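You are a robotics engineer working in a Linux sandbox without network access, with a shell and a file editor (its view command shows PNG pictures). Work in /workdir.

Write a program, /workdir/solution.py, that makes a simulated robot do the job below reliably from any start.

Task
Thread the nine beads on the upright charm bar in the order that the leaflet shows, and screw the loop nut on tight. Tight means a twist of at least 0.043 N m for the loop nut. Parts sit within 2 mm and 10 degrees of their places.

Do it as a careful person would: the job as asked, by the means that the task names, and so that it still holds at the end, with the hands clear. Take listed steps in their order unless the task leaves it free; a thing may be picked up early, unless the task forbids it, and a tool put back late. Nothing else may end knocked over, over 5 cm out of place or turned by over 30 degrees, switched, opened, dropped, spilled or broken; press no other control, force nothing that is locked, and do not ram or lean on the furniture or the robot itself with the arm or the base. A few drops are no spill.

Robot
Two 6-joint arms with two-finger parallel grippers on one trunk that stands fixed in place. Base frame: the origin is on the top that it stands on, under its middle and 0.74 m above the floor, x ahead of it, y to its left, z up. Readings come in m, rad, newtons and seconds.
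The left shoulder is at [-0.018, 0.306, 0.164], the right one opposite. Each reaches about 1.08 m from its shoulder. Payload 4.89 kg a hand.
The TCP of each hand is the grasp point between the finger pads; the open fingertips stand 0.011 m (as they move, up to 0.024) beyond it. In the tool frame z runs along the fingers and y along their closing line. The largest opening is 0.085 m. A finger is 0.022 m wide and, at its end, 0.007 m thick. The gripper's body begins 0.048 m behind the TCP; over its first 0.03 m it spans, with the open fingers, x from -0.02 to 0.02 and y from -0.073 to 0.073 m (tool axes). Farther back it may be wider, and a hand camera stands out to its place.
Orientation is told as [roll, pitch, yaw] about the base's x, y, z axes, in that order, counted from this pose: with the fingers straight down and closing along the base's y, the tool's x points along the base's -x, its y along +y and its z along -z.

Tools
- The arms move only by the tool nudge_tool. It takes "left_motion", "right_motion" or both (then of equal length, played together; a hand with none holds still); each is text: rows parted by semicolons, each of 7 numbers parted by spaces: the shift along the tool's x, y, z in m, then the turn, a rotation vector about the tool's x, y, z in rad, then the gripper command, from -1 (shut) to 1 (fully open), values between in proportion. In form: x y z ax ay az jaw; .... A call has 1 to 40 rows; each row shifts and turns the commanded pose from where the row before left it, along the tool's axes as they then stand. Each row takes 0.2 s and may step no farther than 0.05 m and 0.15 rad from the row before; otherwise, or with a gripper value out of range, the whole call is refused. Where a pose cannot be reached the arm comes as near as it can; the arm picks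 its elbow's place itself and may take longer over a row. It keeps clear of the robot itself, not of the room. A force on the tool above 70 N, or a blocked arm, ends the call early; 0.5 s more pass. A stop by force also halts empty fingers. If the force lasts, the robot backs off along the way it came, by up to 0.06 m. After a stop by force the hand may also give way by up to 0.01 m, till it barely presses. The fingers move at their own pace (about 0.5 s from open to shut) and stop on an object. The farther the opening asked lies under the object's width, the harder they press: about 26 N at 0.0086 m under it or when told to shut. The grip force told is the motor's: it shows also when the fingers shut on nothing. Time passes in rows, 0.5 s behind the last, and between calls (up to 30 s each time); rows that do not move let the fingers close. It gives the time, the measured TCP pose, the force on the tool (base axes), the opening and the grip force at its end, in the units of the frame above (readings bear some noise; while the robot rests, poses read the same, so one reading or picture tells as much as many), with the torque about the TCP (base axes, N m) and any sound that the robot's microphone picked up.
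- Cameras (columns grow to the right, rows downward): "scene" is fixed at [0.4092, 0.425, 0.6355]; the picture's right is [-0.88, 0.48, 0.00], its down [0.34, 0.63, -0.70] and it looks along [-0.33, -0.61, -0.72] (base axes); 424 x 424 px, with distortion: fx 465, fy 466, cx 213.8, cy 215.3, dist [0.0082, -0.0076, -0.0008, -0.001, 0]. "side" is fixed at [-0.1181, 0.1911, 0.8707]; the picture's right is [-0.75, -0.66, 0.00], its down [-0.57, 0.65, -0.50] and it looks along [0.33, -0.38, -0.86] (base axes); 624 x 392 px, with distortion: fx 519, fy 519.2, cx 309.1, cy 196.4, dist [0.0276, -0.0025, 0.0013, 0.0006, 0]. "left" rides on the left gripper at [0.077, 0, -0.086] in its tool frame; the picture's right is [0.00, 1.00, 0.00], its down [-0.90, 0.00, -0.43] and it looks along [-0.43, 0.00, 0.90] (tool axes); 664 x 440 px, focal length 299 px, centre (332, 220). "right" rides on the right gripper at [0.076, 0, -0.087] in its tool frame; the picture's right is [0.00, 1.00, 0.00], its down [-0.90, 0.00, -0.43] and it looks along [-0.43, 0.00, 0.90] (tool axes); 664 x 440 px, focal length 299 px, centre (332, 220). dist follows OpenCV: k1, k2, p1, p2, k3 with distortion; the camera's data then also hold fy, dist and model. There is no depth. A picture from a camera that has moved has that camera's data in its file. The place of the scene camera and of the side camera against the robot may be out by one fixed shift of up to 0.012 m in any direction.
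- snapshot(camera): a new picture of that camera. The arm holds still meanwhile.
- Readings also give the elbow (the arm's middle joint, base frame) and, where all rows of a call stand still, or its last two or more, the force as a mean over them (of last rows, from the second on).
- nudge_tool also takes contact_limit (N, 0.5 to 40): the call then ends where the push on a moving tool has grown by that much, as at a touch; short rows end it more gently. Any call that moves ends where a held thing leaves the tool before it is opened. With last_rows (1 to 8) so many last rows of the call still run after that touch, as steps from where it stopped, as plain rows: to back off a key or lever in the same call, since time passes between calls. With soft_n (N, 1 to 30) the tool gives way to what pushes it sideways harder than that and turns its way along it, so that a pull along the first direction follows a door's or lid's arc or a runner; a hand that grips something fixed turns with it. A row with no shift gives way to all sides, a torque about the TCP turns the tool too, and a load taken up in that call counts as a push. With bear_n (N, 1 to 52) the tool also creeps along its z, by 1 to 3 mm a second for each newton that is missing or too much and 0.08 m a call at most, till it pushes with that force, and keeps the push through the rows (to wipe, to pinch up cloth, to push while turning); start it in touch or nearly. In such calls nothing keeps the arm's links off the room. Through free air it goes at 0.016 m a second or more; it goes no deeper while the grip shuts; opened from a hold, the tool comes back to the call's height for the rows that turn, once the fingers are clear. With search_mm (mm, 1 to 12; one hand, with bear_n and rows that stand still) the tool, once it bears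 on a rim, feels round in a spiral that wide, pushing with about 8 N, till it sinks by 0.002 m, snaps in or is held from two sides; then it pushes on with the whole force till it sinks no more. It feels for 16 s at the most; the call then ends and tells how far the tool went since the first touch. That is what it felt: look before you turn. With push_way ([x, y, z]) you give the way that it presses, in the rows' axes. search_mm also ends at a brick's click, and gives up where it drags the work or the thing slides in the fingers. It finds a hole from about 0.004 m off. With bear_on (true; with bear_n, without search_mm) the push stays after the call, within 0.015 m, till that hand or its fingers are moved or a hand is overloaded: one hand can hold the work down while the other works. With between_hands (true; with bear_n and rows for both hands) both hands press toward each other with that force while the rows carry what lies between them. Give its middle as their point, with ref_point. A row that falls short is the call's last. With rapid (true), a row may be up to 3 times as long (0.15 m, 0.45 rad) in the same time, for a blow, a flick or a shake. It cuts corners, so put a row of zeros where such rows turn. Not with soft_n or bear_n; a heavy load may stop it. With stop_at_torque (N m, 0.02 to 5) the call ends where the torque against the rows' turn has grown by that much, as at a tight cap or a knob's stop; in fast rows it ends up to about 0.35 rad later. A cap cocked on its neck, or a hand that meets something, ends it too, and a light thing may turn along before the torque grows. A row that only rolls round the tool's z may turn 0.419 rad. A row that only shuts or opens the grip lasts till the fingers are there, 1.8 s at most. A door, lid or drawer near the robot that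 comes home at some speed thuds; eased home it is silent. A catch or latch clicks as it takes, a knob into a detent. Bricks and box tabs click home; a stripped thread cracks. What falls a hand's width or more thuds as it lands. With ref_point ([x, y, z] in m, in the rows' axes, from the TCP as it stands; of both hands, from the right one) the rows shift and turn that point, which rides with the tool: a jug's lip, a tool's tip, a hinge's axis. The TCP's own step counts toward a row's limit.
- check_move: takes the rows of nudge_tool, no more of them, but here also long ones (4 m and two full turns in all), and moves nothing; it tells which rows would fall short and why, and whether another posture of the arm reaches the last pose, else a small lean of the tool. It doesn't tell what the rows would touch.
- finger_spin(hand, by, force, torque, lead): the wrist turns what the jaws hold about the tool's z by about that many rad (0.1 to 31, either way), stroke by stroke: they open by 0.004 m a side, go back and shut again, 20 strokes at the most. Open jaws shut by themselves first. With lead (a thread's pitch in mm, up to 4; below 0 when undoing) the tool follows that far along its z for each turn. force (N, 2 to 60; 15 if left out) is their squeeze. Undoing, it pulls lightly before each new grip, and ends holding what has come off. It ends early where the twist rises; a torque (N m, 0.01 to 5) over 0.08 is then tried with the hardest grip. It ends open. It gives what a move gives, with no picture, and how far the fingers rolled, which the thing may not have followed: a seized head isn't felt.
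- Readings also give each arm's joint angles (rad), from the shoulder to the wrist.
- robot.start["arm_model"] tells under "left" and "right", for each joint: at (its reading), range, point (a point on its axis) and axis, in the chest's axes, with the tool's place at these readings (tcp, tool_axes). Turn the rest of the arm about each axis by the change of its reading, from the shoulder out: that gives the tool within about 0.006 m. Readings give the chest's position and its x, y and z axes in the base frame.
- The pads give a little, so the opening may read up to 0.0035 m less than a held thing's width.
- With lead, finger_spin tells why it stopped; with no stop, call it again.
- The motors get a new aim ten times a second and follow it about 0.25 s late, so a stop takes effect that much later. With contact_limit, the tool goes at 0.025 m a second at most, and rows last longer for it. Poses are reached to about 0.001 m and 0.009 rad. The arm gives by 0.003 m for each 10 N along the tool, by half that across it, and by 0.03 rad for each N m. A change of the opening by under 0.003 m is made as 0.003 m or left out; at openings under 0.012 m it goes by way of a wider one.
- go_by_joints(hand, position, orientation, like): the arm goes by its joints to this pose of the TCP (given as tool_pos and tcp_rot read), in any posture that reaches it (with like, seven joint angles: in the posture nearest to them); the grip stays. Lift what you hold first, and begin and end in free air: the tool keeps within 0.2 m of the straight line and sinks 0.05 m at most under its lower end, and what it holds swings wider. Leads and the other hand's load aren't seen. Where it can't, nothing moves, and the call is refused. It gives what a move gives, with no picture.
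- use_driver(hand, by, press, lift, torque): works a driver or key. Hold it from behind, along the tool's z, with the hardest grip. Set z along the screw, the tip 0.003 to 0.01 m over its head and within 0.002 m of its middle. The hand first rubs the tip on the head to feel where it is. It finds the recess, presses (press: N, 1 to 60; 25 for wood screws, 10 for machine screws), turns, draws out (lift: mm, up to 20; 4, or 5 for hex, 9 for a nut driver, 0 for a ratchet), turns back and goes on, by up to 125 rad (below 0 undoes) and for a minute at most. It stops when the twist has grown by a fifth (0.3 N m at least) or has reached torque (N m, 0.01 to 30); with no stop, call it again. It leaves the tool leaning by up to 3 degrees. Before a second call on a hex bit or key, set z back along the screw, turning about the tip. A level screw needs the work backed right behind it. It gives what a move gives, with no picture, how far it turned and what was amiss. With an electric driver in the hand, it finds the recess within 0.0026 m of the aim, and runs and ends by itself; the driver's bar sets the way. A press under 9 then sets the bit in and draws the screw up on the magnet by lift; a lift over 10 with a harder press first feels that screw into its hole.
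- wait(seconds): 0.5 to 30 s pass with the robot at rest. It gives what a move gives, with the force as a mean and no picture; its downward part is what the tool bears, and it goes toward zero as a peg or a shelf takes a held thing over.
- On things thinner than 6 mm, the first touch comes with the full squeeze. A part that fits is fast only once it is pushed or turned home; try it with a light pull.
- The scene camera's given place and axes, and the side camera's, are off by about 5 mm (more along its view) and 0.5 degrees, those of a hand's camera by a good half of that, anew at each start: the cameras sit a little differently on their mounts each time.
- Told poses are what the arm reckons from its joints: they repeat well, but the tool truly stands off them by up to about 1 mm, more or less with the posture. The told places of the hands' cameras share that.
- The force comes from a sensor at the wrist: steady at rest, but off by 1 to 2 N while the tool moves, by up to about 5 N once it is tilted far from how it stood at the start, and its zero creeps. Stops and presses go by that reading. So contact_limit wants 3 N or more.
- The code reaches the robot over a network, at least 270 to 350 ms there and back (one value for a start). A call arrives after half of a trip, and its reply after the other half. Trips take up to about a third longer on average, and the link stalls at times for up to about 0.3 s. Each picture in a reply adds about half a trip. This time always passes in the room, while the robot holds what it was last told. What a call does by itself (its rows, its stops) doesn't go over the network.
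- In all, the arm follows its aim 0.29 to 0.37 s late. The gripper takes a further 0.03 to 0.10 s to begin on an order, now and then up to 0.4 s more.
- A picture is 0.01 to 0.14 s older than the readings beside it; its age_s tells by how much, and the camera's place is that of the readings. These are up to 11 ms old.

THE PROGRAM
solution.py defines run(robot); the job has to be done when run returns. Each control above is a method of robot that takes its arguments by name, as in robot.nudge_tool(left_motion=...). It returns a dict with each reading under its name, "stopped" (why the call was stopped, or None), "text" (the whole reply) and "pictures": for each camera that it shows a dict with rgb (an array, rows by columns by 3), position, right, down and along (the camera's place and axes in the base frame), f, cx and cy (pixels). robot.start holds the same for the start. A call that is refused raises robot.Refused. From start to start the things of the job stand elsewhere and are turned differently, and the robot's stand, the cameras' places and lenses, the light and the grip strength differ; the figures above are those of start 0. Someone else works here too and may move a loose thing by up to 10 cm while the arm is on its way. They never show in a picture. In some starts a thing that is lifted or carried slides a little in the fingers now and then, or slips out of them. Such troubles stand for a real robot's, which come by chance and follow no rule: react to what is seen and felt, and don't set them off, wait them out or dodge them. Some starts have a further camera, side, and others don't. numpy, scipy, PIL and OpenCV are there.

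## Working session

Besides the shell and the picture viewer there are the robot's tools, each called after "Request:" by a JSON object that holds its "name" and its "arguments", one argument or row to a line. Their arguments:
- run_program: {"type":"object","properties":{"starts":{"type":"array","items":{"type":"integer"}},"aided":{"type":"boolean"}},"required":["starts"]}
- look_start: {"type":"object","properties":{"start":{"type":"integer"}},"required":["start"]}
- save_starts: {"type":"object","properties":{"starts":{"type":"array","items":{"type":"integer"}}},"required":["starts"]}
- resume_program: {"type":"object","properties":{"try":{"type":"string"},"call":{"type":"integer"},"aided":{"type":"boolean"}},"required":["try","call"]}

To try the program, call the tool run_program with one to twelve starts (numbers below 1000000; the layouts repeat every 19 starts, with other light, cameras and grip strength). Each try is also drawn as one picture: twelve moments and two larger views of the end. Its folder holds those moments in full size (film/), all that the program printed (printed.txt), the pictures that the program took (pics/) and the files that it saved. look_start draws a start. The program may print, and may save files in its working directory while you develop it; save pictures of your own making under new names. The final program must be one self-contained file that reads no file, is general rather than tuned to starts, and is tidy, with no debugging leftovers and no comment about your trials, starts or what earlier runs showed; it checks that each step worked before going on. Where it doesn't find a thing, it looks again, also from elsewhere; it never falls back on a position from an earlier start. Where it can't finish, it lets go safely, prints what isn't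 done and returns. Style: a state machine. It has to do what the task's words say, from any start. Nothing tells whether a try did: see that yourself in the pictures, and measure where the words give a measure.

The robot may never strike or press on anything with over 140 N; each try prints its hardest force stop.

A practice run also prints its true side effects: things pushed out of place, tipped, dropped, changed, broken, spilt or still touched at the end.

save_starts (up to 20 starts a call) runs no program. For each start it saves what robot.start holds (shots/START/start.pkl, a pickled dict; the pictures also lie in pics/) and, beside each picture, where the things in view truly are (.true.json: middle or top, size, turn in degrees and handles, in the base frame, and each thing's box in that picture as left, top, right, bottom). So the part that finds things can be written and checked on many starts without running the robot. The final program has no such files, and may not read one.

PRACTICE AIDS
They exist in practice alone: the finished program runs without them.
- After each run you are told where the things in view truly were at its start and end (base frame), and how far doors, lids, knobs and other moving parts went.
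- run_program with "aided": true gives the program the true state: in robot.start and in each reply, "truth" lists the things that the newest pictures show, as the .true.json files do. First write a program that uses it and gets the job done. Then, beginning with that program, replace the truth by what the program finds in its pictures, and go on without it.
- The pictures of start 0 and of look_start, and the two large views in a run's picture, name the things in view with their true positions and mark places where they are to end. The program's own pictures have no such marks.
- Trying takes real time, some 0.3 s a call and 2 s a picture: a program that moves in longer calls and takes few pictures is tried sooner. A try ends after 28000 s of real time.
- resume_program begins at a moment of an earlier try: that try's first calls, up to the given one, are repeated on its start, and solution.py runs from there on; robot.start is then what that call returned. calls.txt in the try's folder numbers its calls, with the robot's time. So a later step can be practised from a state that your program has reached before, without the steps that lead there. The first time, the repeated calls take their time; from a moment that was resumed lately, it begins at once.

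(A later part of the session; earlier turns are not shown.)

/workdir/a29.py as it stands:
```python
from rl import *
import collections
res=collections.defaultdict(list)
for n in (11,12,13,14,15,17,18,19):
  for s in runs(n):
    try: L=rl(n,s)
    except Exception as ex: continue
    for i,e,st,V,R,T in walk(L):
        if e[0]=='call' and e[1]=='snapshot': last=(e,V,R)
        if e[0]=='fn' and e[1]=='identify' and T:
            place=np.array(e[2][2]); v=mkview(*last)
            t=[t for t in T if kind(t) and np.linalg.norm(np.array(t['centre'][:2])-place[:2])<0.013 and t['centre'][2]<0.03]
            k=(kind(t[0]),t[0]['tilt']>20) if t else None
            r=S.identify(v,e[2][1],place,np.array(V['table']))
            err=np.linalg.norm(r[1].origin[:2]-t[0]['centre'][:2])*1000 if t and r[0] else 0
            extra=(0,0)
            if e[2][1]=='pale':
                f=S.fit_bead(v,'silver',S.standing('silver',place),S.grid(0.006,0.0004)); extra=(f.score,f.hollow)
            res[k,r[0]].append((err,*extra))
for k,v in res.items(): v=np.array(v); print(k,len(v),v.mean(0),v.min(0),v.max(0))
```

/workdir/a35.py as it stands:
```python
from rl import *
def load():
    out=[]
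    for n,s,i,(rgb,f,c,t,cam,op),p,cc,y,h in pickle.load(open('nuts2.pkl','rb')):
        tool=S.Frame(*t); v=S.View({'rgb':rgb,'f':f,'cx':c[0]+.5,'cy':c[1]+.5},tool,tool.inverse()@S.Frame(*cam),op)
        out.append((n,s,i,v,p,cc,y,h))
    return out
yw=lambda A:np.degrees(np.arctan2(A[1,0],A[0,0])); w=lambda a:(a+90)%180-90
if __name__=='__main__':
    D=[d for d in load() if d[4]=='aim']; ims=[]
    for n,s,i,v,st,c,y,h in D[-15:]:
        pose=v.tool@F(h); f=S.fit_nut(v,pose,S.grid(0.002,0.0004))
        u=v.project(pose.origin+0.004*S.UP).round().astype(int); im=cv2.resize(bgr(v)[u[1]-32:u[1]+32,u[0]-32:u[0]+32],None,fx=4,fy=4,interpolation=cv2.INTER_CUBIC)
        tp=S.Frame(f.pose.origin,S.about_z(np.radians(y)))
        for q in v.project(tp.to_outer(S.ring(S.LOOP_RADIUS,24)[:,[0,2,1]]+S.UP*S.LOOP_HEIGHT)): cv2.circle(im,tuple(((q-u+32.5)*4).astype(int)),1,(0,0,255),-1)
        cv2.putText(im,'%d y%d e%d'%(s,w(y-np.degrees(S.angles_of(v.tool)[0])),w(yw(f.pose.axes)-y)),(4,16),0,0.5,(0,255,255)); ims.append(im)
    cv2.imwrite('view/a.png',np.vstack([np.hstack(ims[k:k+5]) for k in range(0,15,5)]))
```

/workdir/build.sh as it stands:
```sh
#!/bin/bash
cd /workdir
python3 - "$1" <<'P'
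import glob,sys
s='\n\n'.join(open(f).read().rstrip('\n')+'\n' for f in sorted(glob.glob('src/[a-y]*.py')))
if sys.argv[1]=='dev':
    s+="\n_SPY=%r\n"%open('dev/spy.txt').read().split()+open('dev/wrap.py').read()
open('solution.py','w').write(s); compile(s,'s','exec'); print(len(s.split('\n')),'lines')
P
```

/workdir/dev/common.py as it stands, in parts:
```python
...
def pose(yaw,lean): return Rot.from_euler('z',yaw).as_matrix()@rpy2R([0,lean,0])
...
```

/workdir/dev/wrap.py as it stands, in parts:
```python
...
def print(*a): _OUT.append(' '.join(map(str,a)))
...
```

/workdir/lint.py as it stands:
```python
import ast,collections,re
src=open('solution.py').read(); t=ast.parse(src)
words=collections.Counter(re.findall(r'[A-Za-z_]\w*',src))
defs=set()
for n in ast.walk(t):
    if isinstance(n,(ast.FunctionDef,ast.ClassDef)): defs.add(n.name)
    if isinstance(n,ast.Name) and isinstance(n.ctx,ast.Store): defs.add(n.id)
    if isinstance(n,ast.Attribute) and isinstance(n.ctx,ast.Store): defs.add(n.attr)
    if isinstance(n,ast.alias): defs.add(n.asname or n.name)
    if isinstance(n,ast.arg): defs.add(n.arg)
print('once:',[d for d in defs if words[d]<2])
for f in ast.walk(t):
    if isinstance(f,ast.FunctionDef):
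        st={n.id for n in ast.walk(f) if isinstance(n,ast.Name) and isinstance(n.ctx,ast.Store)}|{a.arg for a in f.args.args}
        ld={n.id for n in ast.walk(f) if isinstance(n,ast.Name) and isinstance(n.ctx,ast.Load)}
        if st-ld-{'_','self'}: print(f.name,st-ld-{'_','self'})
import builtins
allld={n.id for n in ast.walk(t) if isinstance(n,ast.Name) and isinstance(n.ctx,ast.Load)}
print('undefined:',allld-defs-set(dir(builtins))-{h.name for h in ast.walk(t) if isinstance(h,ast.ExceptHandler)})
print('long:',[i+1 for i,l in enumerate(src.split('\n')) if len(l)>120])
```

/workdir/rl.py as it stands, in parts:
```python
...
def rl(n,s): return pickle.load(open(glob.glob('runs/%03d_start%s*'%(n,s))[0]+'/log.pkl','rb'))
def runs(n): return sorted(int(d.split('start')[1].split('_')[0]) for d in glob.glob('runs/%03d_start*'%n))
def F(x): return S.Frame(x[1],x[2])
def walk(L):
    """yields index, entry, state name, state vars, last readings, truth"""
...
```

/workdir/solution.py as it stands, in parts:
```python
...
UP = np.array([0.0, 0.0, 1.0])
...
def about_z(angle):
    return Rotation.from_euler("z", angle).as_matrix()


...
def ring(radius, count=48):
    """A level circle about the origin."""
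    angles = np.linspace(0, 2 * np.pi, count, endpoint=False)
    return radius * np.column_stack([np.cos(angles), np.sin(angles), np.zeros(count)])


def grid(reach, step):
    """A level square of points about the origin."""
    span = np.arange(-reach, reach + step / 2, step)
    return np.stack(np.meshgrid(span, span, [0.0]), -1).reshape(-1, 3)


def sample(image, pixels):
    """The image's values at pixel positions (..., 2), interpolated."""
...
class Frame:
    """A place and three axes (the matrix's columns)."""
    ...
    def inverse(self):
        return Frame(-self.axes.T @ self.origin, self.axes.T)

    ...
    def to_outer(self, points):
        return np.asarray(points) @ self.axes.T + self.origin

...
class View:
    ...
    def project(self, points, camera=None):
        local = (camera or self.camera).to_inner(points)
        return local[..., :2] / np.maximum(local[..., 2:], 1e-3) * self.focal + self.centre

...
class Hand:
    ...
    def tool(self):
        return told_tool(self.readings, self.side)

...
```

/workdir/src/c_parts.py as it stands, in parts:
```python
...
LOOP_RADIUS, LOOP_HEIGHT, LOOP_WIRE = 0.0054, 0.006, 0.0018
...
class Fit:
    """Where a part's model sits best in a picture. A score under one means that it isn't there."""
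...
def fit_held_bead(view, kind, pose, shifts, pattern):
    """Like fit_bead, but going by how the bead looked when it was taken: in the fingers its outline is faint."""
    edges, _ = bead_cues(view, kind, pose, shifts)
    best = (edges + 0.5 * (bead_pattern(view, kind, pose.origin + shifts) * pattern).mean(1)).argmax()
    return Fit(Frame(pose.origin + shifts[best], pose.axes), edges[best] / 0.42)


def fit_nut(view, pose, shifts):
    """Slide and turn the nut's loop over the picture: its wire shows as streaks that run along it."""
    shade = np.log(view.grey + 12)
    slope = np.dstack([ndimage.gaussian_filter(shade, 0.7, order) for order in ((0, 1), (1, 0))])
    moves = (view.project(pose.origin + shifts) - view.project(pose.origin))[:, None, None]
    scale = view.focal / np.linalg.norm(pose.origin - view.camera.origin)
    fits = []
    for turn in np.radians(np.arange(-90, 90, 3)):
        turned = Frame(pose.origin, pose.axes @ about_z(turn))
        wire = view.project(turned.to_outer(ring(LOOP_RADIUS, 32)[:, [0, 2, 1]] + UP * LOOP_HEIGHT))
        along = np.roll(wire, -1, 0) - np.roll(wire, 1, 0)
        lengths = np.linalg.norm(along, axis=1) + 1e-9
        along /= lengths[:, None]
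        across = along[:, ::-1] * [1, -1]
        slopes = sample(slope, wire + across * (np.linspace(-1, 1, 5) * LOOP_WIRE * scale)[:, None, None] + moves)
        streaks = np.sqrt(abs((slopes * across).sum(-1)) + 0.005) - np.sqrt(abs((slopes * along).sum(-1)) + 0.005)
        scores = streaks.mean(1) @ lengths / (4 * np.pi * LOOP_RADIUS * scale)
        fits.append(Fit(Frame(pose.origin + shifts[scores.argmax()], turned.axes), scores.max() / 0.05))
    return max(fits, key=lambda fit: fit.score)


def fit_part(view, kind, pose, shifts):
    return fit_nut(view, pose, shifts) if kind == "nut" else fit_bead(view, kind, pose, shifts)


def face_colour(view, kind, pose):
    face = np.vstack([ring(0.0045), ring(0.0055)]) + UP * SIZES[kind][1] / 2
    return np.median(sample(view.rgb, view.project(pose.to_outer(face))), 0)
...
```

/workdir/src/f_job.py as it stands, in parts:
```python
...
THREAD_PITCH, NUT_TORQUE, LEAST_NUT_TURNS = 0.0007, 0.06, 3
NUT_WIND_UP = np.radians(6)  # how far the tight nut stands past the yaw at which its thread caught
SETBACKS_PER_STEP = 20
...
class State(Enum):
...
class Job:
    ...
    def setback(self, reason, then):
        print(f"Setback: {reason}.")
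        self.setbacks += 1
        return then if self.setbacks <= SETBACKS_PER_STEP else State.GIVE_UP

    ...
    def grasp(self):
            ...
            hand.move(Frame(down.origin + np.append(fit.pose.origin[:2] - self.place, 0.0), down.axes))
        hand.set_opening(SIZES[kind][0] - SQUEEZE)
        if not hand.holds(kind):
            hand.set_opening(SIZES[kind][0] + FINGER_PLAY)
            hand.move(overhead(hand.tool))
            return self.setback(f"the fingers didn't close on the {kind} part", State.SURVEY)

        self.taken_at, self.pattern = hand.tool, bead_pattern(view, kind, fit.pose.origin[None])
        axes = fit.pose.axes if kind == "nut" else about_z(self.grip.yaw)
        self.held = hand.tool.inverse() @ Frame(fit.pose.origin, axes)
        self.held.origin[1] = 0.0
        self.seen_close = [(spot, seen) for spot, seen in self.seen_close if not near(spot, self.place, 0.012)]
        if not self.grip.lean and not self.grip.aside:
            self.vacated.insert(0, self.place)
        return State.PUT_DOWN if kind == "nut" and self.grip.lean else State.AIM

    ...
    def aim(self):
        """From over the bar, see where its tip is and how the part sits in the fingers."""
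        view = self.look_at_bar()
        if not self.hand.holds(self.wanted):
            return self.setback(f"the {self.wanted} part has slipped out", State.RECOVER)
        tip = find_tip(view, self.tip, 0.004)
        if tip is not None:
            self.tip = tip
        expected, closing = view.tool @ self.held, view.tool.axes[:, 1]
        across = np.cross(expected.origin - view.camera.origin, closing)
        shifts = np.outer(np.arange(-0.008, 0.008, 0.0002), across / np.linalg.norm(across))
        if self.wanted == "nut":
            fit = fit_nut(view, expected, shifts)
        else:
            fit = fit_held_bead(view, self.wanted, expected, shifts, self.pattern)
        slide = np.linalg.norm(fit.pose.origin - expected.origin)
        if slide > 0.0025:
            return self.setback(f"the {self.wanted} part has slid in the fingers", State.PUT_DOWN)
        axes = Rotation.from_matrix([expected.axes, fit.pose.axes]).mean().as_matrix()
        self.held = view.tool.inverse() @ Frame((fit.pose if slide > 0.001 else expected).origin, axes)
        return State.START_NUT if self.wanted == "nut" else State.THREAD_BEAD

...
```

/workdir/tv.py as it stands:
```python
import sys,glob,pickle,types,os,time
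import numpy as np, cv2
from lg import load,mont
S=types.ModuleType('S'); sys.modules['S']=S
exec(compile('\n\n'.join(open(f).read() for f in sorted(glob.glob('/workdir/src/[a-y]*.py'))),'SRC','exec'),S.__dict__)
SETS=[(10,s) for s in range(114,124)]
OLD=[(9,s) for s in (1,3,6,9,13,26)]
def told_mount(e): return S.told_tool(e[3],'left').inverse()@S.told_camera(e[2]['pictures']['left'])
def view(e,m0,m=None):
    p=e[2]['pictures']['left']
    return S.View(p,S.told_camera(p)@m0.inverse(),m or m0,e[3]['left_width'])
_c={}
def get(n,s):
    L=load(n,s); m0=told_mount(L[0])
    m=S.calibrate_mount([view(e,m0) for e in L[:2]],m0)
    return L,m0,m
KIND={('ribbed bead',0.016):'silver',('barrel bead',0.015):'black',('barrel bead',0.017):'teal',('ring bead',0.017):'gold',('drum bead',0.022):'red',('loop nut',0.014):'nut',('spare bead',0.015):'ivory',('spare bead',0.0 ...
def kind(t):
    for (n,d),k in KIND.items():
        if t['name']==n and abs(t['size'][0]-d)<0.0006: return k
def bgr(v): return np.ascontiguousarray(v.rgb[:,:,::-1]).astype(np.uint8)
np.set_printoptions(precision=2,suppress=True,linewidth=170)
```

```bash
cd /workdir; cp solution.py final_v1.py; python3 - <<'P'
p='src/c_parts.py'
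s=open(p).read()
a=s.index("def fit_nut"); b=s.index("def fit_part")
new='''def fit_nut(view, pose, shifts):
    """Slide and turn the nut's loop over the picture: its wire shows as streaks that run along it."""
    shade = np.log(view.grey + 12)
    slope = np.dstack([ndimage.gaussian_filter(shade, 0.7, order) for order in ((0, 1), (1, 0))])
    moves = (view.project(pose.origin + shifts) - view.project(pose.origin))[:, None, None]
    scale = view.focal / np.linalg.norm(pose.origin - view.camera.origin)
    loop = ring(LOOP_RADIUS, 32)[:, [0, 2, 1]] + UP * LOOP_HEIGHT

    def match(turn):
        wire = view.project(pose.to_outer(loop @ about_z(turn).T))
        along = np.roll(wire, -1, 0) - np.roll(wire, 1, 0)
        lengths = np.linalg.norm(along, axis=1) + 1e-9
        along /= lengths[:, None]
        across = along[:, ::-1] * [1, -1]
        slopes = sample(slope, wire + across * (np.linspace(-1, 1, 5) * LOOP_WIRE * scale)[:, None, None] + moves)
        streaks = np.sqrt(abs((slopes * across).sum(-1)) + 0.005) - np.sqrt(abs((slopes * along).sum(-1)) + 0.005)
        return streaks.mean(1) @ lengths / (4 * np.pi * LOOP_RADIUS * scale)

    step = np.pi / 60
    scores = np.array([match(step * count) for count in range(60)])
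    peak, shift = np.unravel_index(scores.argmax(), scores.shape)
    around = peak + np.arange(-10, 11)
    turn = step * np.average(around, weights=np.maximum(scores.max(1)[around % 60] - 0.85 * scores.max(), 1e-9))
    return Fit(Frame(pose.origin + shifts[shift], pose.axes @ about_z(turn)), scores.max() / 0.05)


'''
open(p,'w').write(s[:a]+new+s[b:])
p='src/f_job.py'
s=open(p).read()
old=s[s.index("        if self.wanted == \"nut\":\n            fit = fit_nut(view, expected, shifts)"):s.index("        return State.START_NUT if")]
new='''        if self.wanted == "nut":
            seen = fit_nut(view, expected, shifts).pose
            seen.axes = fit_nut(view, seen, grid(0.002, 0.0004)).pose.axes
        else:
            seen = fit_held_bead(view, self.wanted, expected, shifts, self.pattern).pose
        slide = np.linalg.norm(seen.origin - expected.origin)
        if slide > 0.0025:
            return self.setback(f"the {self.wanted} part has slid in the fingers", State.PUT_DOWN)
        self.held = view.tool.inverse() @ Frame((seen if slide > 0.001 else expected).origin, seen.axes)
'''
s=s.replace(old,new)
s=s.replace("NUT_WIND_UP = np.radians(6)","NUT_WIND_UP = np.radians(2)")
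s=s.replace('''        axes = fit.pose.axes if kind == "nut" else about_z(self.grip.yaw)
        self.held = hand.tool.inverse() @ Frame(fit.pose.origin, axes)
''','''        self.held = hand.tool.inverse() @ Frame(fit.pose.origin, about_z(self.grip.yaw))
''')
open(p,'w').write(s)
P
grep -n "carrying(" src/f_job.py; cat > a38.py <<'P'
from a35 import *
r=[]
for n,s,i,v,st,c,y,h in load():
    if st!='aim': continue
    ex=v.tool@F(h); ac=np.cross(ex.origin-v.camera.origin,v.tool.axes[:,1]); sh=np.outer(np.arange(-0.008,0.008,0.0002),ac/np.linalg.norm(ac))
    seen=S.fit_nut(v,ex,sh).pose; ax=S.fit_nut(v,seen,S.grid(0.002,0.0004)).pose.axes
    r.append((w(yw(ax)-y),np.linalg.norm(seen.origin-ex.origin)*1000))
r=np.array(r); print(r.T.round(0),r.mean(0),r.std(0))
P
python3 a38.py
```

```text
291:    def carrying(self, place, bottom, yaw=0.0):
308:            pose = self.carrying(place, TRAY_FLOOR)
343:        return self.carrying(self.tip + AIM_OFFSETS[self.misses % len(AIM_OFFSETS)], TIP_HEIGHT - depth, yaw)
379:        return min((pendant, pendant - np.pi), key=lambda yaw: abs(angles_of(self.carrying(self.tip, 0, yaw))[0]))
[[-2.  1. -2. -1. -2. -2. -1. -4.  2.  2. -2.  2. -5. -2.  1. -7.  2. -4. -6. -0. -2. -2. -2. -3. -3. -2. -1.  0.  1. -3. -1. -4. -2.  0.]
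 [ 0.  1.  0.  0.  0.  0.  0.  1.  0.  1.  0.  0.  1.  0.  0.  0.  1.  0.  0.  0.  1.  0.  0.  1.  0.  0.  1.  0.  0.  0.  1.  0.  0.  1.]] [-1.5564  0.4176] [2.0779 0.3194]
```

```bash
cd /workdir; python3 - <<'P'
p='src/c_parts.py'
s=open(p).read()
old=s[s.index("    step = np.pi / 60\n"):s.index("    return Fit(Frame(pose.origin + shifts[shift]")]
new='''    turns = np.radians(np.arange(-90, 90, 3))
    scores = np.array([match(turn) for turn in turns])
    peak, shift = np.unravel_index(scores.argmax(), scores.shape)
    around = np.arange(-10, 11)
    weights = np.maximum(np.take(scores.max(1), peak + around, mode="wrap") - 0.85 * scores.max(), 1e-9)
    turn = turns[peak] + np.radians(3) * np.average(around, weights=weights)
'''
open(p,'w').write(s.replace(old,new))
P
python3 a38.py | tail -1 | cut -c120-; python3 a29.py | head -1; ./build.sh final; python3 lint.py | tail -2; sed -n '/def aim/,/def over_tip/p' solution.py
```

```text
0.  1.  0.  0.  1.]] [-1.5564  0.4176] [2.0779 0.3194]
(('nut', False), 'nut') 78 [0.9831 1.3397 0.123 ] [ 0.0193  1.1408 -0.0936] [2.1616 1.4798 0.3158]
1110 lines
undefined: set()
long: []
    def aim(self):
        """From over the bar, see where its tip is and how the part sits in the fingers."""
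        view = self.look_at_bar()
        if not self.hand.holds(self.wanted):
            return self.setback(f"the {self.wanted} part has slipped out", State.RECOVER)
        tip = find_tip(view, self.tip, 0.004)
        if tip is not None:
            self.tip = tip
        expected, closing = view.tool @ self.held, view.tool.axes[:, 1]
        across = np.cross(expected.origin - view.camera.origin, closing)
        shifts = np.outer(np.arange(-0.008, 0.008, 0.0002), across / np.linalg.norm(across))
        if self.wanted == "nut":
            seen = fit_nut(view, expected, shifts).pose
            seen.axes = fit_nut(view, seen, grid(0.002, 0.0004)).pose.axes
        else:
            seen = fit_held_bead(view, self.wanted, expected, shifts, self.pattern).pose
        slide = np.linalg.norm(seen.origin - expected.origin)
        if slide > 0.0025:
            return self.setback(f"the {self.wanted} part has slid in the fingers", State.PUT_DOWN)
        self.held = view.tool.inverse() @ Frame((seen if slide > 0.001 else expected).origin, seen.axes)
        return State.START_NUT if self.wanted == "nut" else State.THREAD_BEAD

    def over_tip(self, depth, yaw=0.0):
```

Request:
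{"name": "run_program", "arguments": {
  "starts": [510,511,512,513,514,515,516,517,518,519]
}}

```text
start 510: the program ran to its end; ended at 590 s after 255 calls; force stops 0; side effects: none; picture: runs/022_start510/film.png
truly, at the start (base frame, m): ribbed bead middle [0.189, 0.106, 0.008], turned -78.0 degrees; barrel bead middle [0.17, -0.229, 0.011], turned -84.0 degrees; ring bead middle [0.248, 0.069, 0.008], turned -78.0 degrees; barrel bead middle [0.215, -0.176, 0.01], turned -84.0 degrees; drum bead middle [0.141, 0.095, 0.012], turned -78.0 degrees; barrel bead middle [0.151, 0.048, 0.01], turned -78.0 degrees; ring bead middle [0.219, -0.224, 0.008], turned -84.0 degrees; barrel bead middle [0.264, -0.171, 0.011], turned -84.0 degrees; ribbed bead middle [0.269, -0.219, 0.008], turned -84.0 degrees; loop nut middle [0.165, -0.181, 0.017], turned -59.0 degrees; charm leaflet middle [0.496, -0.096, 0.133], turned -87.0 degrees; square stone middle [0.325, 0.235, 0.01], turned -117.0 degrees; charm bar middle [0.26, -0.042, 0.094], turned -90.0 degrees; spare stone middle [0.328, 0.286, 0.01], turned -70.0 degrees; collar leaflet middle [0.509, 0.445, 0.133], turned -90.0 degrees; drop stone middle [0.276, 0.236, 0.01], turned -66.0 degrees
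truly, at the end (base frame, m): ribbed bead middle [0.26, -0.041, 0.075], turned -52.0 degrees; barrel bead middle [0.26, -0.043, 0.154], turned -158.0 degrees; ring bead middle [0.26, -0.043, 0.143], turned -91.0 degrees; barrel bead middle [0.26, -0.042, 0.133], turned -81.0 degrees; drum bead middle [0.26, -0.042, 0.119], turned -48.0 degrees; barrel bead middle [0.26, -0.042, 0.106], turned -120.0 degrees; ring bead middle [0.26, -0.042, 0.096], turned -122.0 degrees; barrel bead middle [0.26, -0.042, 0.085], turned -119.0 degrees; ribbed bead middle [0.261, -0.044, 0.164], turned -69.0 degrees; loop nut middle [0.26, -0.044, 0.183], turned -89.0 degrees; charm bar middle [0.26, -0.042, 0.094], turned -88.0 degrees; spare bead middle [0.2, 0.058, 0.01], turned -78.0 degrees; charm leaflet middle [0.496, -0.096, 0.133], turned -87.0 degrees; bead tray middle [0.195, 0.082, 0.005], turned -78.0 degrees; spare bead middle [0.239, 0.116, 0.011], turned -78.0 degrees; bead tray middle [0.217, -0.2, 0.005], turned -84.0 degrees
The leaflet shows: silver, black, gold, teal, red, teal, gold, black, silver
Setback: that is ivory, not silver.
The silver bead is on the bar.
The black bead is on the bar.
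The gold bead is on the bar.
The teal bead is on the bar.
The red bead is on the bar.
The teal bead is on the bar.
The gold bead is on the bar.
The black bead is on the bar.
Setback: that is nut, not silver.
The silver bead is on the bar.
The nut is tight.
Done.

start 511: the program ran to its end; ended at 582 s after 254 calls; force stops 0; side effects: none; picture: runs/022_start511/film.png
truly, at the start (base frame, m): ribbed bead middle [0.231, 0.115, 0.008], turned -73.0 degrees; barrel bead middle [0.206, -0.242, 0.011], turned -68.0 degrees; ring bead middle [0.293, 0.084, 0.008], turned -73.0 degrees; barrel bead middle [0.234, -0.178, 0.01], turned -68.0 degrees; drum bead middle [0.183, 0.1, 0.012], turned -73.0 degrees; barrel bead middle [0.197, 0.055, 0.01], turned -73.0 degrees; ring bead middle [0.252, -0.223, 0.008], turned -68.0 degrees; barrel bead middle [0.28, -0.159, 0.011], turned -68.0 degrees; ribbed bead middle [0.298, -0.204, 0.008], turned -68.0 degrees; loop nut middle [0.187, -0.197, 0.017], turned -43.0 degrees; charm leaflet middle [0.521, -0.108, 0.133], turned -98.0 degrees; collar leaflet middle [0.509, 0.445, 0.133], turned -90.0 degrees; square stone middle [0.325, 0.235, 0.01], turned -117.0 degrees; spare stone middle [0.328, 0.286, 0.01], turned -70.0 degrees; spare bead middle [0.278, 0.13, 0.011], turned -73.0 degrees; drop stone middle [0.276, 0.236, 0.01], turned -66.0 degrees
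truly, at the end (base frame, m): ribbed bead middle [0.26, -0.041, 0.075], turned -86.0 degrees; barrel bead middle [0.26, -0.044, 0.154], turned -75.0 degrees; ring bead middle [0.26, -0.044, 0.143], turned -70.0 degrees; barrel bead middle [0.26, -0.042, 0.106], turned -66.0 degrees; drum bead middle [0.26, -0.043, 0.119], turned -41.0 degrees; barrel bead middle [0.26, -0.043, 0.133], turned -70.0 degrees; ring bead middle [0.26, -0.042, 0.096], turned -54.0 degrees; barrel bead middle [0.259, -0.041, 0.085], turned -33.0 degrees; ribbed bead middle [0.26, -0.044, 0.164], turned -33.0 degrees; loop nut middle [0.26, -0.045, 0.183], turned -97.0 degrees; charm bar middle [0.26, -0.042, 0.094], turned -89.0 degrees; spare bead middle [0.245, 0.069, 0.01], turned -73.0 degrees; bead tray middle [0.238, 0.092, 0.005], turned -73.0 degrees; bead tray middle [0.243, -0.201, 0.005], turned -68.0 degrees; spare bead middle [0.279, 0.13, 0.011], turned -73.0 degrees; charm leaflet middle [0.521, -0.108, 0.133], turned -98.0 degrees
The leaflet shows: silver, black, gold, teal, red, teal, gold, black, silver
Setback: that is ivory, not silver.
The silver bead is on the bar.
The black bead is on the bar.
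The gold bead is on the bar.
The teal bead is on the bar.
The red bead is on the bar.
The teal bead is on the bar.
The gold bead is on the bar.
The black bead is on the bar.
Setback: that is nut, not silver.
The silver bead is on the bar.
The nut is tight.
Done.

start 512: the program ran to its end; ended at 590 s after 254 calls; force stops 0; side effects: none; picture: runs/022_start512/film.png
truly, at the start (base frame, m): ribbed bead middle [0.214, 0.121, 0.008], turned -85.0 degrees; barrel bead middle [0.236, -0.205, 0.011], turned -89.0 degrees; ring bead middle [0.268, 0.078, 0.008], turned -85.0 degrees; barrel bead middle [0.284, -0.156, 0.01], turned -89.0 degrees; drum bead middle [0.165, 0.117, 0.012], turned -85.0 degrees; barrel bead middle [0.169, 0.069, 0.01], turned -85.0 degrees; ring bead middle [0.286, -0.204, 0.008], turned -89.0 degrees; barrel bead middle [0.334, -0.154, 0.011], turned -89.0 degrees; ribbed bead middle [0.336, -0.202, 0.008], turned -89.0 degrees; loop nut middle [0.234, -0.157, 0.017], turned -64.0 degrees; charm leaflet middle [0.533, -0.134, 0.133], turned -83.0 degrees; collar leaflet middle [0.509, 0.445, 0.133], turned -90.0 degrees; square stone middle [0.325, 0.235, 0.01], turned -117.0 degrees; spare stone middle [0.328, 0.286, 0.01], turned -70.0 degrees; bead tray middle [0.285, -0.18, 0.005], turned -89.0 degrees
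truly, at the end (base frame, m): ribbed bead middle [0.26, -0.042, 0.075], turned -99.0 degrees; barrel bead middle [0.26, -0.044, 0.154], turned -88.0 degrees; ring bead middle [0.26, -0.044, 0.143], turned -10.0 degrees; barrel bead middle [0.26, -0.042, 0.106], turned -99.0 degrees; drum bead middle [0.26, -0.043, 0.119], turned -11.0 degrees; barrel bead middle [0.26, -0.043, 0.133], turned -55.0 degrees; ring bead middle [0.261, -0.042, 0.096], turned -89.0 degrees; barrel bead middle [0.261, -0.041, 0.085], turned -57.0 degrees; ribbed bead middle [0.26, -0.044, 0.164], turned -70.0 degrees; loop nut middle [0.26, -0.044, 0.183], turned -90.0 degrees; charm bar middle [0.26, -0.042, 0.094], turned -90.0 degrees; spare bead middle [0.218, 0.073, 0.01], turned -85.0 degrees; bead tray middle [0.285, -0.18, 0.005], turned -89.0 degrees; bead tray middle [0.216, 0.097, 0.005], turned -85.0 degrees; spare bead middle [0.264, 0.125, 0.011], turned -85.0 degrees; charm leaflet middle [0.533, -0.134, 0.133], turned -83.0 degrees
The leaflet shows: silver, black, gold, teal, red, teal, gold, black, silver
Setback: that is ivory, not silver.
The silver bead is on the bar.
The black bead is on the bar.
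Setback: the gold part isn't where it was seen.
The gold bead is on the bar.
The teal bead is on the bar.
The red bead is on the bar.
The teal bead is on the bar.
The gold bead is on the bar.
The black bead is on the bar.
Setback: that is nut, not silver.
The silver bead is on the bar.
The nut is tight.
Done.

start 513: the program ran to its end; ended at 605 s after 289 calls; force stops 0; side effects: none; picture: runs/022_start513/film.png
truly, at the start (base frame, m): ribbed bead middle [0.235, 0.038, 0.008], turned -92.0 degrees; barrel bead middle [0.122, -0.305, 0.011], turned -89.0 degrees; ring bead middle [0.283, -0.012, 0.008], turned -92.0 degrees; barrel bead middle [0.171, -0.256, 0.01], turned -89.0 degrees; drum bead middle [0.185, 0.04, 0.012], turned -92.0 degrees; barrel bead middle [0.183, -0.008, 0.01], turned -92.0 degrees; ring bead middle [0.172, -0.304, 0.008], turned -89.0 degrees; barrel bead middle [0.221, -0.255, 0.011], turned -89.0 degrees; ribbed bead middle [0.222, -0.303, 0.008], turned -89.0 degrees; loop nut middle [0.121, -0.257, 0.017], turned -64.0 degrees; charm leaflet middle [0.488, -0.128, 0.133], turned -91.0 degrees; charm bar middle [0.26, -0.142, 0.094], turned -90.0 degrees; spare bead middle [0.285, 0.036, 0.011], turned -92.0 degrees; spare bead middle [0.233, -0.01, 0.01], turned -92.0 degrees; bead tray middle [0.234, 0.014, 0.005], turned -92.0 degrees; square stone middle [0.325, 0.135, 0.01], turned -117.0 degrees
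truly, at the end (base frame, m): ribbed bead middle [0.26, -0.141, 0.075], turned -86.0 degrees; barrel bead middle [0.26, -0.144, 0.154], turned 33.0 degrees; ring bead middle [0.26, -0.144, 0.143], turned -90.0 degrees; barrel bead middle [0.26, -0.143, 0.106], turned -88.0 degrees; drum bead middle [0.26, -0.143, 0.119], turned -77.0 degrees; barrel bead middle [0.26, -0.144, 0.133], turned -90.0 degrees; ring bead middle [0.26, -0.142, 0.096], turned -77.0 degrees; barrel bead middle [0.26, -0.142, 0.085], turned -175.0 degrees; ribbed bead middle [0.26, -0.145, 0.164], turned -96.0 degrees; loop nut middle [0.26, -0.145, 0.183], turned -90.0 degrees; charm bar middle [0.26, -0.142, 0.094], turned -89.0 degrees; charm leaflet middle [0.488, -0.128, 0.133], turned -91.0 degrees; spare bead middle [0.233, -0.01, 0.01], turned -92.0 degrees; bead tray middle [0.234, 0.013, 0.005], turned -92.0 degrees; bead tray middle [0.172, -0.281, 0.005], turned -89.0 degrees; spare bead middle [0.285, 0.036, 0.011], turned -92.0 degrees
The leaflet shows: silver, black, gold, teal, red, teal, gold, black, silver
The silver bead is on the bar.
The black bead is on the bar.
The gold bead is on the bar.
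The teal bead is on the bar.
The red bead is on the bar.
The teal bead is on the bar.
The gold bead is on the bar.
The black bead is on the bar.
Setback: that is ivory, not silver.
The silver bead is on the bar.
The nut is tight.
Done.

start 514: the program ran to its end; ended at 581 s after 254 calls; force stops 0; side effects: none; picture: runs/022_start514/film.png
truly, at the start (base frame, m): ribbed bead middle [0.272, 0.077, 0.008], turned -79.0 degrees; barrel bead middle [0.157, -0.239, 0.011], turned -111.0 degrees; ring bead middle [0.331, 0.04, 0.008], turned -79.0 degrees; barrel bead middle [0.221, -0.211, 0.01], turned -111.0 degrees; drum bead middle [0.223, 0.067, 0.012], turned -79.0 degrees; barrel bead middle [0.233, 0.02, 0.01], turned -79.0 degrees; ring bead middle [0.204, -0.256, 0.008], turned -111.0 degrees; barrel bead middle [0.267, -0.229, 0.011], turned -111.0 degrees; ribbed bead middle [0.25, -0.274, 0.008], turned -111.0 degrees; loop nut middle [0.174, -0.194, 0.017], turned -86.0 degrees; charm leaflet middle [0.525, -0.103, 0.133], turned -90.0 degrees; collar leaflet middle [0.559, 0.395, 0.133], turned -90.0 degrees; square stone middle [0.375, 0.185, 0.01], turned -117.0 degrees; spare stone middle [0.378, 0.236, 0.01], turned -70.0 degrees; spare bead middle [0.321, 0.087, 0.011], turned -79.0 degrees; drop stone middle [0.326, 0.186, 0.01], turned -66.0 degrees
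truly, at the end (base frame, m): ribbed bead middle [0.31, -0.092, 0.075], turned -76.0 degrees; barrel bead middle [0.31, -0.094, 0.154], turned -168.0 degrees; ring bead middle [0.31, -0.094, 0.143], turned -78.0 degrees; barrel bead middle [0.31, -0.092, 0.106], turned -129.0 degrees; drum bead middle [0.31, -0.093, 0.119], turned -63.0 degrees; barrel bead middle [0.31, -0.093, 0.133], turned -79.0 degrees; ring bead middle [0.31, -0.092, 0.096], turned 165.0 degrees; barrel bead middle [0.31, -0.092, 0.085], turned -121.0 degrees; ribbed bead middle [0.31, -0.094, 0.164], turned -95.0 degrees; loop nut middle [0.31, -0.094, 0.183], turned -86.0 degrees; charm bar middle [0.31, -0.092, 0.094], turned -88.0 degrees; charm leaflet middle [0.525, -0.103, 0.133], turned -90.0 degrees; spare bead middle [0.282, 0.03, 0.01], turned -79.0 degrees; bead tray middle [0.277, 0.053, 0.005], turned -79.0 degrees; spare bead middle [0.322, 0.087, 0.011], turned -79.0 degrees; bead tray middle [0.212, -0.234, 0.005], turned -111.0 degrees
The leaflet shows: silver, black, gold, teal, red, teal, gold, black, silver
The silver bead is on the bar.
The black bead is on the bar.
The gold bead is on the bar.
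The teal bead is on the bar.
The red bead is on the bar.
The teal bead is on the bar.
The gold bead is on the bar.
The black bead is on the bar.
Setback: that is ivory, not silver.
Setback: that is nut, not silver.
The silver bead is on the bar.
The nut is tight.
Done.

start 515: the program ran to its end; ended at 623 s after 283 calls; force stops 0; side effects: none; picture: runs/022_start515/film.png
truly, at the start (base frame, m): ribbed bead middle [0.311, 0.03, 0.008], turned -93.0 degrees; barrel bead middle [0.174, -0.314, 0.011], turned -80.0 degrees; ring bead middle [0.358, -0.021, 0.008], turned -93.0 degrees; barrel bead middle [0.215, -0.259, 0.01], turned -80.0 degrees; drum bead middle [0.261, 0.033, 0.012], turned -93.0 degrees; barrel bead middle [0.258, -0.015, 0.01], turned -93.0 degrees; ring bead middle [0.223, -0.306, 0.008], turned -80.0 degrees; barrel bead middle [0.265, -0.25, 0.011], turned -80.0 degrees; ribbed bead middle [0.273, -0.298, 0.008], turned -80.0 degrees; loop nut middle [0.166, -0.267, 0.017], turned -55.0 degrees; charm leaflet middle [0.555, -0.191, 0.133], turned -80.0 degrees; spare bead middle [0.361, 0.027, 0.011], turned -93.0 degrees; square stone middle [0.375, 0.135, 0.01], turned -117.0 degrees; charm bar middle [0.31, -0.142, 0.094], turned -90.0 degrees; spare stone middle [0.378, 0.186, 0.01], turned -70.0 degrees; drop stone middle [0.326, 0.136, 0.01], turned -66.0 degrees
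truly, at the end (base frame, m): ribbed bead middle [0.31, -0.141, 0.075], turned -123.0 degrees; barrel bead middle [0.31, -0.144, 0.154], turned 24.0 degrees; ring bead middle [0.31, -0.142, 0.096], turned -92.0 degrees; barrel bead middle [0.31, -0.142, 0.106], turned -78.0 degrees; drum bead middle [0.31, -0.142, 0.119], turned -93.0 degrees; barrel bead middle [0.31, -0.143, 0.133], turned -93.0 degrees; ring bead middle [0.31, -0.143, 0.143], turned -140.0 degrees; barrel bead middle [0.31, -0.142, 0.085], turned -63.0 degrees; ribbed bead middle [0.31, -0.144, 0.164], turned -66.0 degrees; loop nut middle [0.31, -0.145, 0.183], turned -89.0 degrees; charm bar middle [0.31, -0.142, 0.094], turned -89.0 degrees; spare bead middle [0.308, -0.018, 0.01], turned -93.0 degrees; charm leaflet middle [0.555, -0.191, 0.133], turned -80.0 degrees; bead tray middle [0.31, 0.006, 0.005], turned -93.0 degrees; spare bead middle [0.361, 0.027, 0.011], turned -93.0 degrees; bead tray middle [0.219, -0.282, 0.005], turned -80.0 degrees
The leaflet shows: silver, black, gold, teal, red, teal, gold, black, silver
Setback: that is ivory, not silver.
Setback: the silver part isn't where it was seen.
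The silver bead is on the bar.
Setback: the black part isn't between the fingers.
The black bead is on the bar.
The gold bead is on the bar.
The teal bead is on the bar.
The red bead is on the bar.
The teal bead is on the bar.
The gold bead is on the bar.
The black bead is on the bar.
Setback: that is nut, not silver.
The silver bead is on the bar.
The nut is tight.
Done.

start 516: the program ran to its end; ended at 585 s after 251 calls; force stops 0; side effects: none; picture: runs/022_start516/film.png
truly, at the start (base frame, m): ribbed bead middle [0.243, 0.131, 0.008], turned -82.0 degrees; barrel bead middle [0.195, -0.218, 0.011], turned -78.0 degrees; ring bead middle [0.299, 0.09, 0.008], turned -82.0 degrees; barrel bead middle [0.235, -0.161, 0.01], turned -78.0 degrees; drum bead middle [0.194, 0.124, 0.012], turned -82.0 degrees; barrel bead middle [0.2, 0.076, 0.01], turned -82.0 degrees; ring bead middle [0.244, -0.208, 0.008], turned -78.0 degrees; barrel bead middle [0.283, -0.151, 0.011], turned -78.0 degrees; ribbed bead middle [0.293, -0.198, 0.008], turned -78.0 degrees; loop nut middle [0.186, -0.171, 0.017], turned -53.0 degrees; charm leaflet middle [0.524, -0.172, 0.133], turned -84.0 degrees; collar leaflet middle [0.509, 0.445, 0.133], turned -90.0 degrees; square stone middle [0.325, 0.235, 0.01], turned -117.0 degrees; spare bead middle [0.293, 0.137, 0.011], turned -82.0 degrees; spare stone middle [0.328, 0.286, 0.01], turned -70.0 degrees; drop stone middle [0.276, 0.236, 0.01], turned -66.0 degrees
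truly, at the end (base frame, m): ribbed bead middle [0.261, -0.041, 0.075], turned -98.0 degrees; barrel bead middle [0.26, -0.044, 0.154], turned -77.0 degrees; ring bead middle [0.26, -0.043, 0.143], turned -80.0 degrees; barrel bead middle [0.26, -0.043, 0.133], turned -76.0 degrees; drum bead middle [0.26, -0.043, 0.119], turned -98.0 degrees; barrel bead middle [0.26, -0.042, 0.106], turned -79.0 degrees; ring bead middle [0.26, -0.042, 0.096], turned -103.0 degrees; barrel bead middle [0.26, -0.042, 0.085], turned -59.0 degrees; ribbed bead middle [0.261, -0.044, 0.164], turned -67.0 degrees; loop nut middle [0.26, -0.044, 0.183], turned -88.0 degrees; charm bar middle [0.26, -0.042, 0.094], turned -89.0 degrees; spare bead middle [0.25, 0.083, 0.01], turned -82.0 degrees; bead tray middle [0.239, -0.184, 0.005], turned -78.0 degrees; bead tray middle [0.246, 0.107, 0.005], turned -82.0 degrees; spare bead middle [0.293, 0.137, 0.011], turned -82.0 degrees; charm leaflet middle [0.524, -0.172, 0.133], turned -84.0 degrees
The leaflet shows: silver, black, gold, teal, red, teal, gold, black, silver
Setback: that is ivory, not silver.
The silver bead is on the bar.
The black bead is on the bar.
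The gold bead is on the bar.
The teal bead is on the bar.
The red bead is on the bar.
The teal bead is on the bar.
The gold bead is on the bar.
The black bead is on the bar.
Setback: that is nut, not silver.
The silver bead is on the bar.
The nut is tight.
Done.

start 517: the program ran to its end; ended at 579 s after 250 calls; force stops 0; side effects: none; picture: runs/022_start517/film.png
truly, at the start (base frame, m): ribbed bead middle [0.223, 0.077, 0.008], turned -94.0 degrees; barrel bead middle [0.219, -0.253, 0.011], turned -83.0 degrees; ring bead middle [0.269, 0.025, 0.008], turned -94.0 degrees; barrel bead middle [0.263, -0.199, 0.01], turned -83.0 degrees; drum bead middle [0.173, 0.08, 0.012], turned -94.0 degrees; barrel bead middle [0.17, 0.033, 0.01], turned -94.0 degrees; ring bead middle [0.269, -0.247, 0.008], turned -83.0 degrees; barrel bead middle [0.313, -0.193, 0.011], turned -83.0 degrees; ribbed bead middle [0.318, -0.241, 0.008], turned -83.0 degrees; loop nut middle [0.213, -0.205, 0.017], turned -58.0 degrees; charm leaflet middle [0.529, -0.152, 0.133], turned -103.0 degrees; collar leaflet middle [0.509, 0.395, 0.133], turned -90.0 degrees; square stone middle [0.325, 0.185, 0.01], turned -117.0 degrees; bead tray middle [0.266, -0.223, 0.005], turned -83.0 degrees
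truly, at the end (base frame, m): ribbed bead middle [0.259, -0.091, 0.075], turned -97.0 degrees; barrel bead middle [0.26, -0.093, 0.154], turned -69.0 degrees; ring bead middle [0.26, -0.093, 0.143], turned -98.0 degrees; barrel bead middle [0.26, -0.092, 0.106], turned -78.0 degrees; drum bead middle [0.26, -0.092, 0.119], turned -76.0 degrees; barrel bead middle [0.26, -0.093, 0.133], turned -93.0 degrees; ring bead middle [0.26, -0.092, 0.096], turned -123.0 degrees; barrel bead middle [0.26, -0.092, 0.085], turned -122.0 degrees; ribbed bead middle [0.26, -0.093, 0.164], turned -69.0 degrees; loop nut middle [0.26, -0.093, 0.183], turned -88.0 degrees; charm bar middle [0.26, -0.091, 0.094], turned -89.0 degrees; spare bead middle [0.22, 0.029, 0.01], turned -94.0 degrees; bead tray middle [0.266, -0.223, 0.005], turned -83.0 degrees; bead tray middle [0.221, 0.053, 0.005], turned -94.0 degrees; spare bead middle [0.273, 0.073, 0.011], turned -94.0 degrees; charm leaflet middle [0.529, -0.152, 0.133], turned -103.0 degrees
The leaflet shows: silver, black, gold, teal, red, teal, gold, black, silver
The silver bead is on the bar.
The black bead is on the bar.
The gold bead is on the bar.
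The teal bead is on the bar.
The red bead is on the bar.
The teal bead is on the bar.
The gold bead is on the bar.
The black bead is on the bar.
Setback: that is ivory, not silver.
Setback: that is nut, not silver.
The silver bead is on the bar.
The nut is tight.
Done.

start 518: the program ran to its end; ended at 603 s after 254 calls; force stops 0; side effects: none; picture: runs/022_start518/film.png
truly, at the start (base frame, m): ribbed bead middle [0.25, 0.117, 0.008], turned -97.0 degrees; barrel bead middle [0.237, -0.242, 0.011], turned -82.0 degrees; ring bead middle [0.294, 0.064, 0.008], turned -97.0 degrees; barrel bead middle [0.279, -0.187, 0.01], turned -82.0 degrees; drum bead middle [0.2, 0.123, 0.012], turned -97.0 degrees; barrel bead middle [0.195, 0.075, 0.01], turned -97.0 degrees; ring bead middle [0.286, -0.234, 0.008], turned -82.0 degrees; barrel bead middle [0.329, -0.18, 0.011], turned -82.0 degrees; ribbed bead middle [0.336, -0.227, 0.008], turned -82.0 degrees; loop nut middle [0.23, -0.194, 0.017], turned -57.0 degrees; charm leaflet middle [0.508, -0.018, 0.133], turned -95.0 degrees; bead tray middle [0.283, -0.211, 0.005], turned -82.0 degrees; spare bead middle [0.3, 0.111, 0.011], turned -97.0 degrees; square stone middle [0.325, 0.235, 0.01], turned -117.0 degrees; collar leaflet middle [0.509, 0.445, 0.133], turned -90.0 degrees; spare stone middle [0.328, 0.286, 0.01], turned -70.0 degrees
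truly, at the end (base frame, m): ribbed bead middle [0.26, -0.042, 0.075], turned -99.0 degrees; barrel bead middle [0.261, -0.043, 0.154], turned -67.0 degrees; ring bead middle [0.26, -0.043, 0.143], turned -113.0 degrees; barrel bead middle [0.26, -0.042, 0.106], turned -88.0 degrees; drum bead middle [0.26, -0.043, 0.119], turned -37.0 degrees; barrel bead middle [0.26, -0.043, 0.133], turned -97.0 degrees; ring bead middle [0.26, -0.042, 0.096], turned -54.0 degrees; barrel bead middle [0.26, -0.042, 0.085], turned -43.0 degrees; ribbed bead middle [0.261, -0.044, 0.164], turned -67.0 degrees; loop nut middle [0.26, -0.044, 0.183], turned -89.0 degrees; charm bar middle [0.26, -0.042, 0.094], turned -89.0 degrees; spare bead middle [0.244, 0.07, 0.01], turned -97.0 degrees; charm leaflet middle [0.508, -0.018, 0.133], turned -95.0 degrees; bead tray middle [0.247, 0.093, 0.005], turned -97.0 degrees; spare bead middle [0.3, 0.111, 0.011], turned -97.0 degrees; bead tray middle [0.283, -0.211, 0.005], turned -82.0 degrees
The leaflet shows: silver, black, gold, teal, red, teal, gold, black, silver
Setback: that is nut, not silver.
The silver bead is on the bar.
The black bead is on the bar.
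The gold bead is on the bar.
The teal bead is on the bar.
The red bead is on the bar.
The teal bead is on the bar.
The gold bead is on the bar.
The black bead is on the bar.
Setback: that is ivory, not silver.
The silver bead is on the bar.
The nut is tight.
Done.

start 519: the program ran to its end; ended at 620 s after 271 calls; force stops 0; side effects: none; picture: runs/022_start519/film.png
truly, at the start (base frame, m): ribbed bead middle [0.166, 0.114, 0.008], turned -78.0 degrees; barrel bead middle [0.203, -0.219, 0.011], turned -108.0 degrees; ring bead middle [0.224, 0.077, 0.008], turned -78.0 degrees; barrel bead middle [0.265, -0.188, 0.01], turned -108.0 degrees; drum bead middle [0.117, 0.104, 0.012], turned -78.0 degrees; barrel bead middle [0.126, 0.057, 0.01], turned -78.0 degrees; ring bead middle [0.25, -0.234, 0.008], turned -108.0 degrees; barrel bead middle [0.312, -0.203, 0.011], turned -108.0 degrees; ribbed bead middle [0.298, -0.249, 0.008], turned -108.0 degrees; loop nut middle [0.217, -0.173, 0.017], turned -83.0 degrees; charm leaflet middle [0.537, -0.017, 0.133], turned -83.0 degrees; bead tray middle [0.258, -0.211, 0.005], turned -108.0 degrees; square stone middle [0.325, 0.235, 0.01], turned -117.0 degrees; charm bar middle [0.26, -0.042, 0.094], turned -90.0 degrees; collar leaflet middle [0.509, 0.445, 0.133], turned -90.0 degrees; spare stone middle [0.328, 0.286, 0.01], turned -70.0 degrees
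truly, at the end (base frame, m): ribbed bead middle [0.26, -0.042, 0.075], turned -77.0 degrees; barrel bead middle [0.26, -0.043, 0.154], turned -106.0 degrees; ring bead middle [0.26, -0.042, 0.143], turned -77.0 degrees; barrel bead middle [0.26, -0.042, 0.106], turned -93.0 degrees; drum bead middle [0.26, -0.043, 0.119], turned -41.0 degrees; barrel bead middle [0.26, -0.042, 0.133], turned -77.0 degrees; ring bead middle [0.26, -0.042, 0.096], turned -123.0 degrees; barrel bead middle [0.26, -0.042, 0.085], turned -124.0 degrees; ribbed bead middle [0.26, -0.043, 0.164], turned -89.0 degrees; loop nut middle [0.26, -0.043, 0.183], turned -95.0 degrees; charm bar middle [0.26, -0.042, 0.094], turned -89.0 degrees; spare bead middle [0.175, 0.067, 0.01], turned -78.0 degrees; spare bead middle [0.215, 0.124, 0.011], turned -78.0 degrees; bead tray middle [0.171, 0.091, 0.005], turned -78.0 degrees; bead tray middle [0.258, -0.211, 0.005], turned -108.0 degrees; charm leaflet middle [0.537, -0.017, 0.133], turned -83.0 degrees
The leaflet shows: silver, black, gold, teal, red, teal, gold, black, silver
Setback: that is ivory, not silver.
Setback: that is nut, not silver.
The silver bead is on the bar.
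The black bead is on the bar.
The gold bead is on the bar.
Setback: the teal part has slid in the fingers.
The teal bead is on the bar.
The red bead is on the bar.
The teal bead is on the bar.
The gold bead is on the bar.
The black bead is on the bar.
The silver bead is on the bar.
The nut is tight.
Done.
```

```bash
cd /workdir; cp solution.py final_v2.py; cat > a39.py <<'P'
from rl import *
for n in (15,19):
  for s in runs(n):
    L=rl(n,s); out=[]; b0=None; up=None; early=[]
    for i,e,st,V,R,T in walk(L):
        t=[t for t in T or [] if kind(t)=='nut']; b=[t for t in T or [] if t['name']=='charm bar']
        if b and b0 is None: b0=np.array(b[0]['centre'])
        if e[0]=='state' and st=='survey' and up is None: up=V['tip']
        if e[0]=='call' and t and (e[1]=='finger_spin' or st=='withdraw'):
            out.append('%+.1f/%+d'%((R['left_tool_pos'][1]-b0[1])*1000,round((t[0]['centre'][1]-b0[1])*1000)))
    print(s,'up %+.1f'%((up[1]-b0[1])*1000),' '.join(out))
P
python3 a39.py; python3 - <<'P'
import json,glob
f=sorted(glob.glob('/workdir/shots/*/pics/*scene.true.json')+glob.glob('/workdir/shots/*/*scene.true.json'))[:1]; print(f)
for t in json.load(open(f[0])) if f else []:
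    if isinstance(t,dict) and 'bar' in t.get('name',''): print(t)
P
```

```text
300 up -0.7 -0.6/-3 -1.3/-3 -0.3/-2 -0.1/-1 +0.0/-2 -0.4/-1 -0.3/-1 -0.3/-1 -0.3/-1
301 up -0.7 -0.8/-1 -0.4/-1 -0.3/-1 +0.0/-1 -1.5/-2 +0.1/-1 -0.7/-2 -0.7/-2 -0.7/-2
302 up -0.8 -0.8/-1 -1.0/-1 +0.4/-1 -0.4/-1 +0.1/+0 -0.3/-1 -0.9/-2 -0.9/-2 -1.0/-2
303 up -1.6 -1.4/-2 -0.7/-2 -1.5/-2 -0.3/-1 -1.2/-2 -1.0/-2 -2.3/-3 -2.3/-3 -1.9/-3
304 up -0.9 -0.7/-1 -1.8/-1 +0.2/-2 -1.0/-2 -0.8/-2 -0.8/-1 -1.2/-1 -1.2/-1 -1.2/-1
305 up -1.3 -0.4/-2 -1.0/-1 -0.6/-1 -3.0/-4 -0.5/-3 -0.3/-1 -1.3/-2 -1.3/-2 -1.1/-2
399 up -1.1 -1.3/-2 -1.6/-1 -0.2/-1 +0.1/-1 -2.0/-2 -1.3/-2 -1.1/-2 -1.1/-2 -0.6/-2
401 up -1.6 -2.0/-2 -1.1/-3 -1.7/-4 -0.3/-3 -0.9/-2 -1.3/-2 -0.9/-3 -0.9/-3 -0.6/-3
404 up -1.3 -0.1/-1 -1.0/-1 -0.8/-1 -1.6/-2 +0.4/-1 -0.9/-2 -1.1/-2 -1.1/-2 -1.0/-2
407 up -1.0 -1.6/-3 -0.9/-2 -1.8/-2 -1.5/-2 -1.2/-2 +0.4/-1 -0.6/-1 -0.6/-1 -0.6/-1
410 up -1.0 -1.1/-2 -1.4/-1 -1.3/-2 -1.4/-2 -0.8/-1 -0.5/-1 -0.8/-1 -0.8/-1 -0.7/-1
413 up -0.9 -1.2/-2 -1.9/-2 -0.4/-2 -0.5/-1 -1.6/-2 +0.0/-2 -1.0/-2 -1.0/-2 -0.3/-2
['/workdir/shots/0/pics/000_scene.true.json']
```

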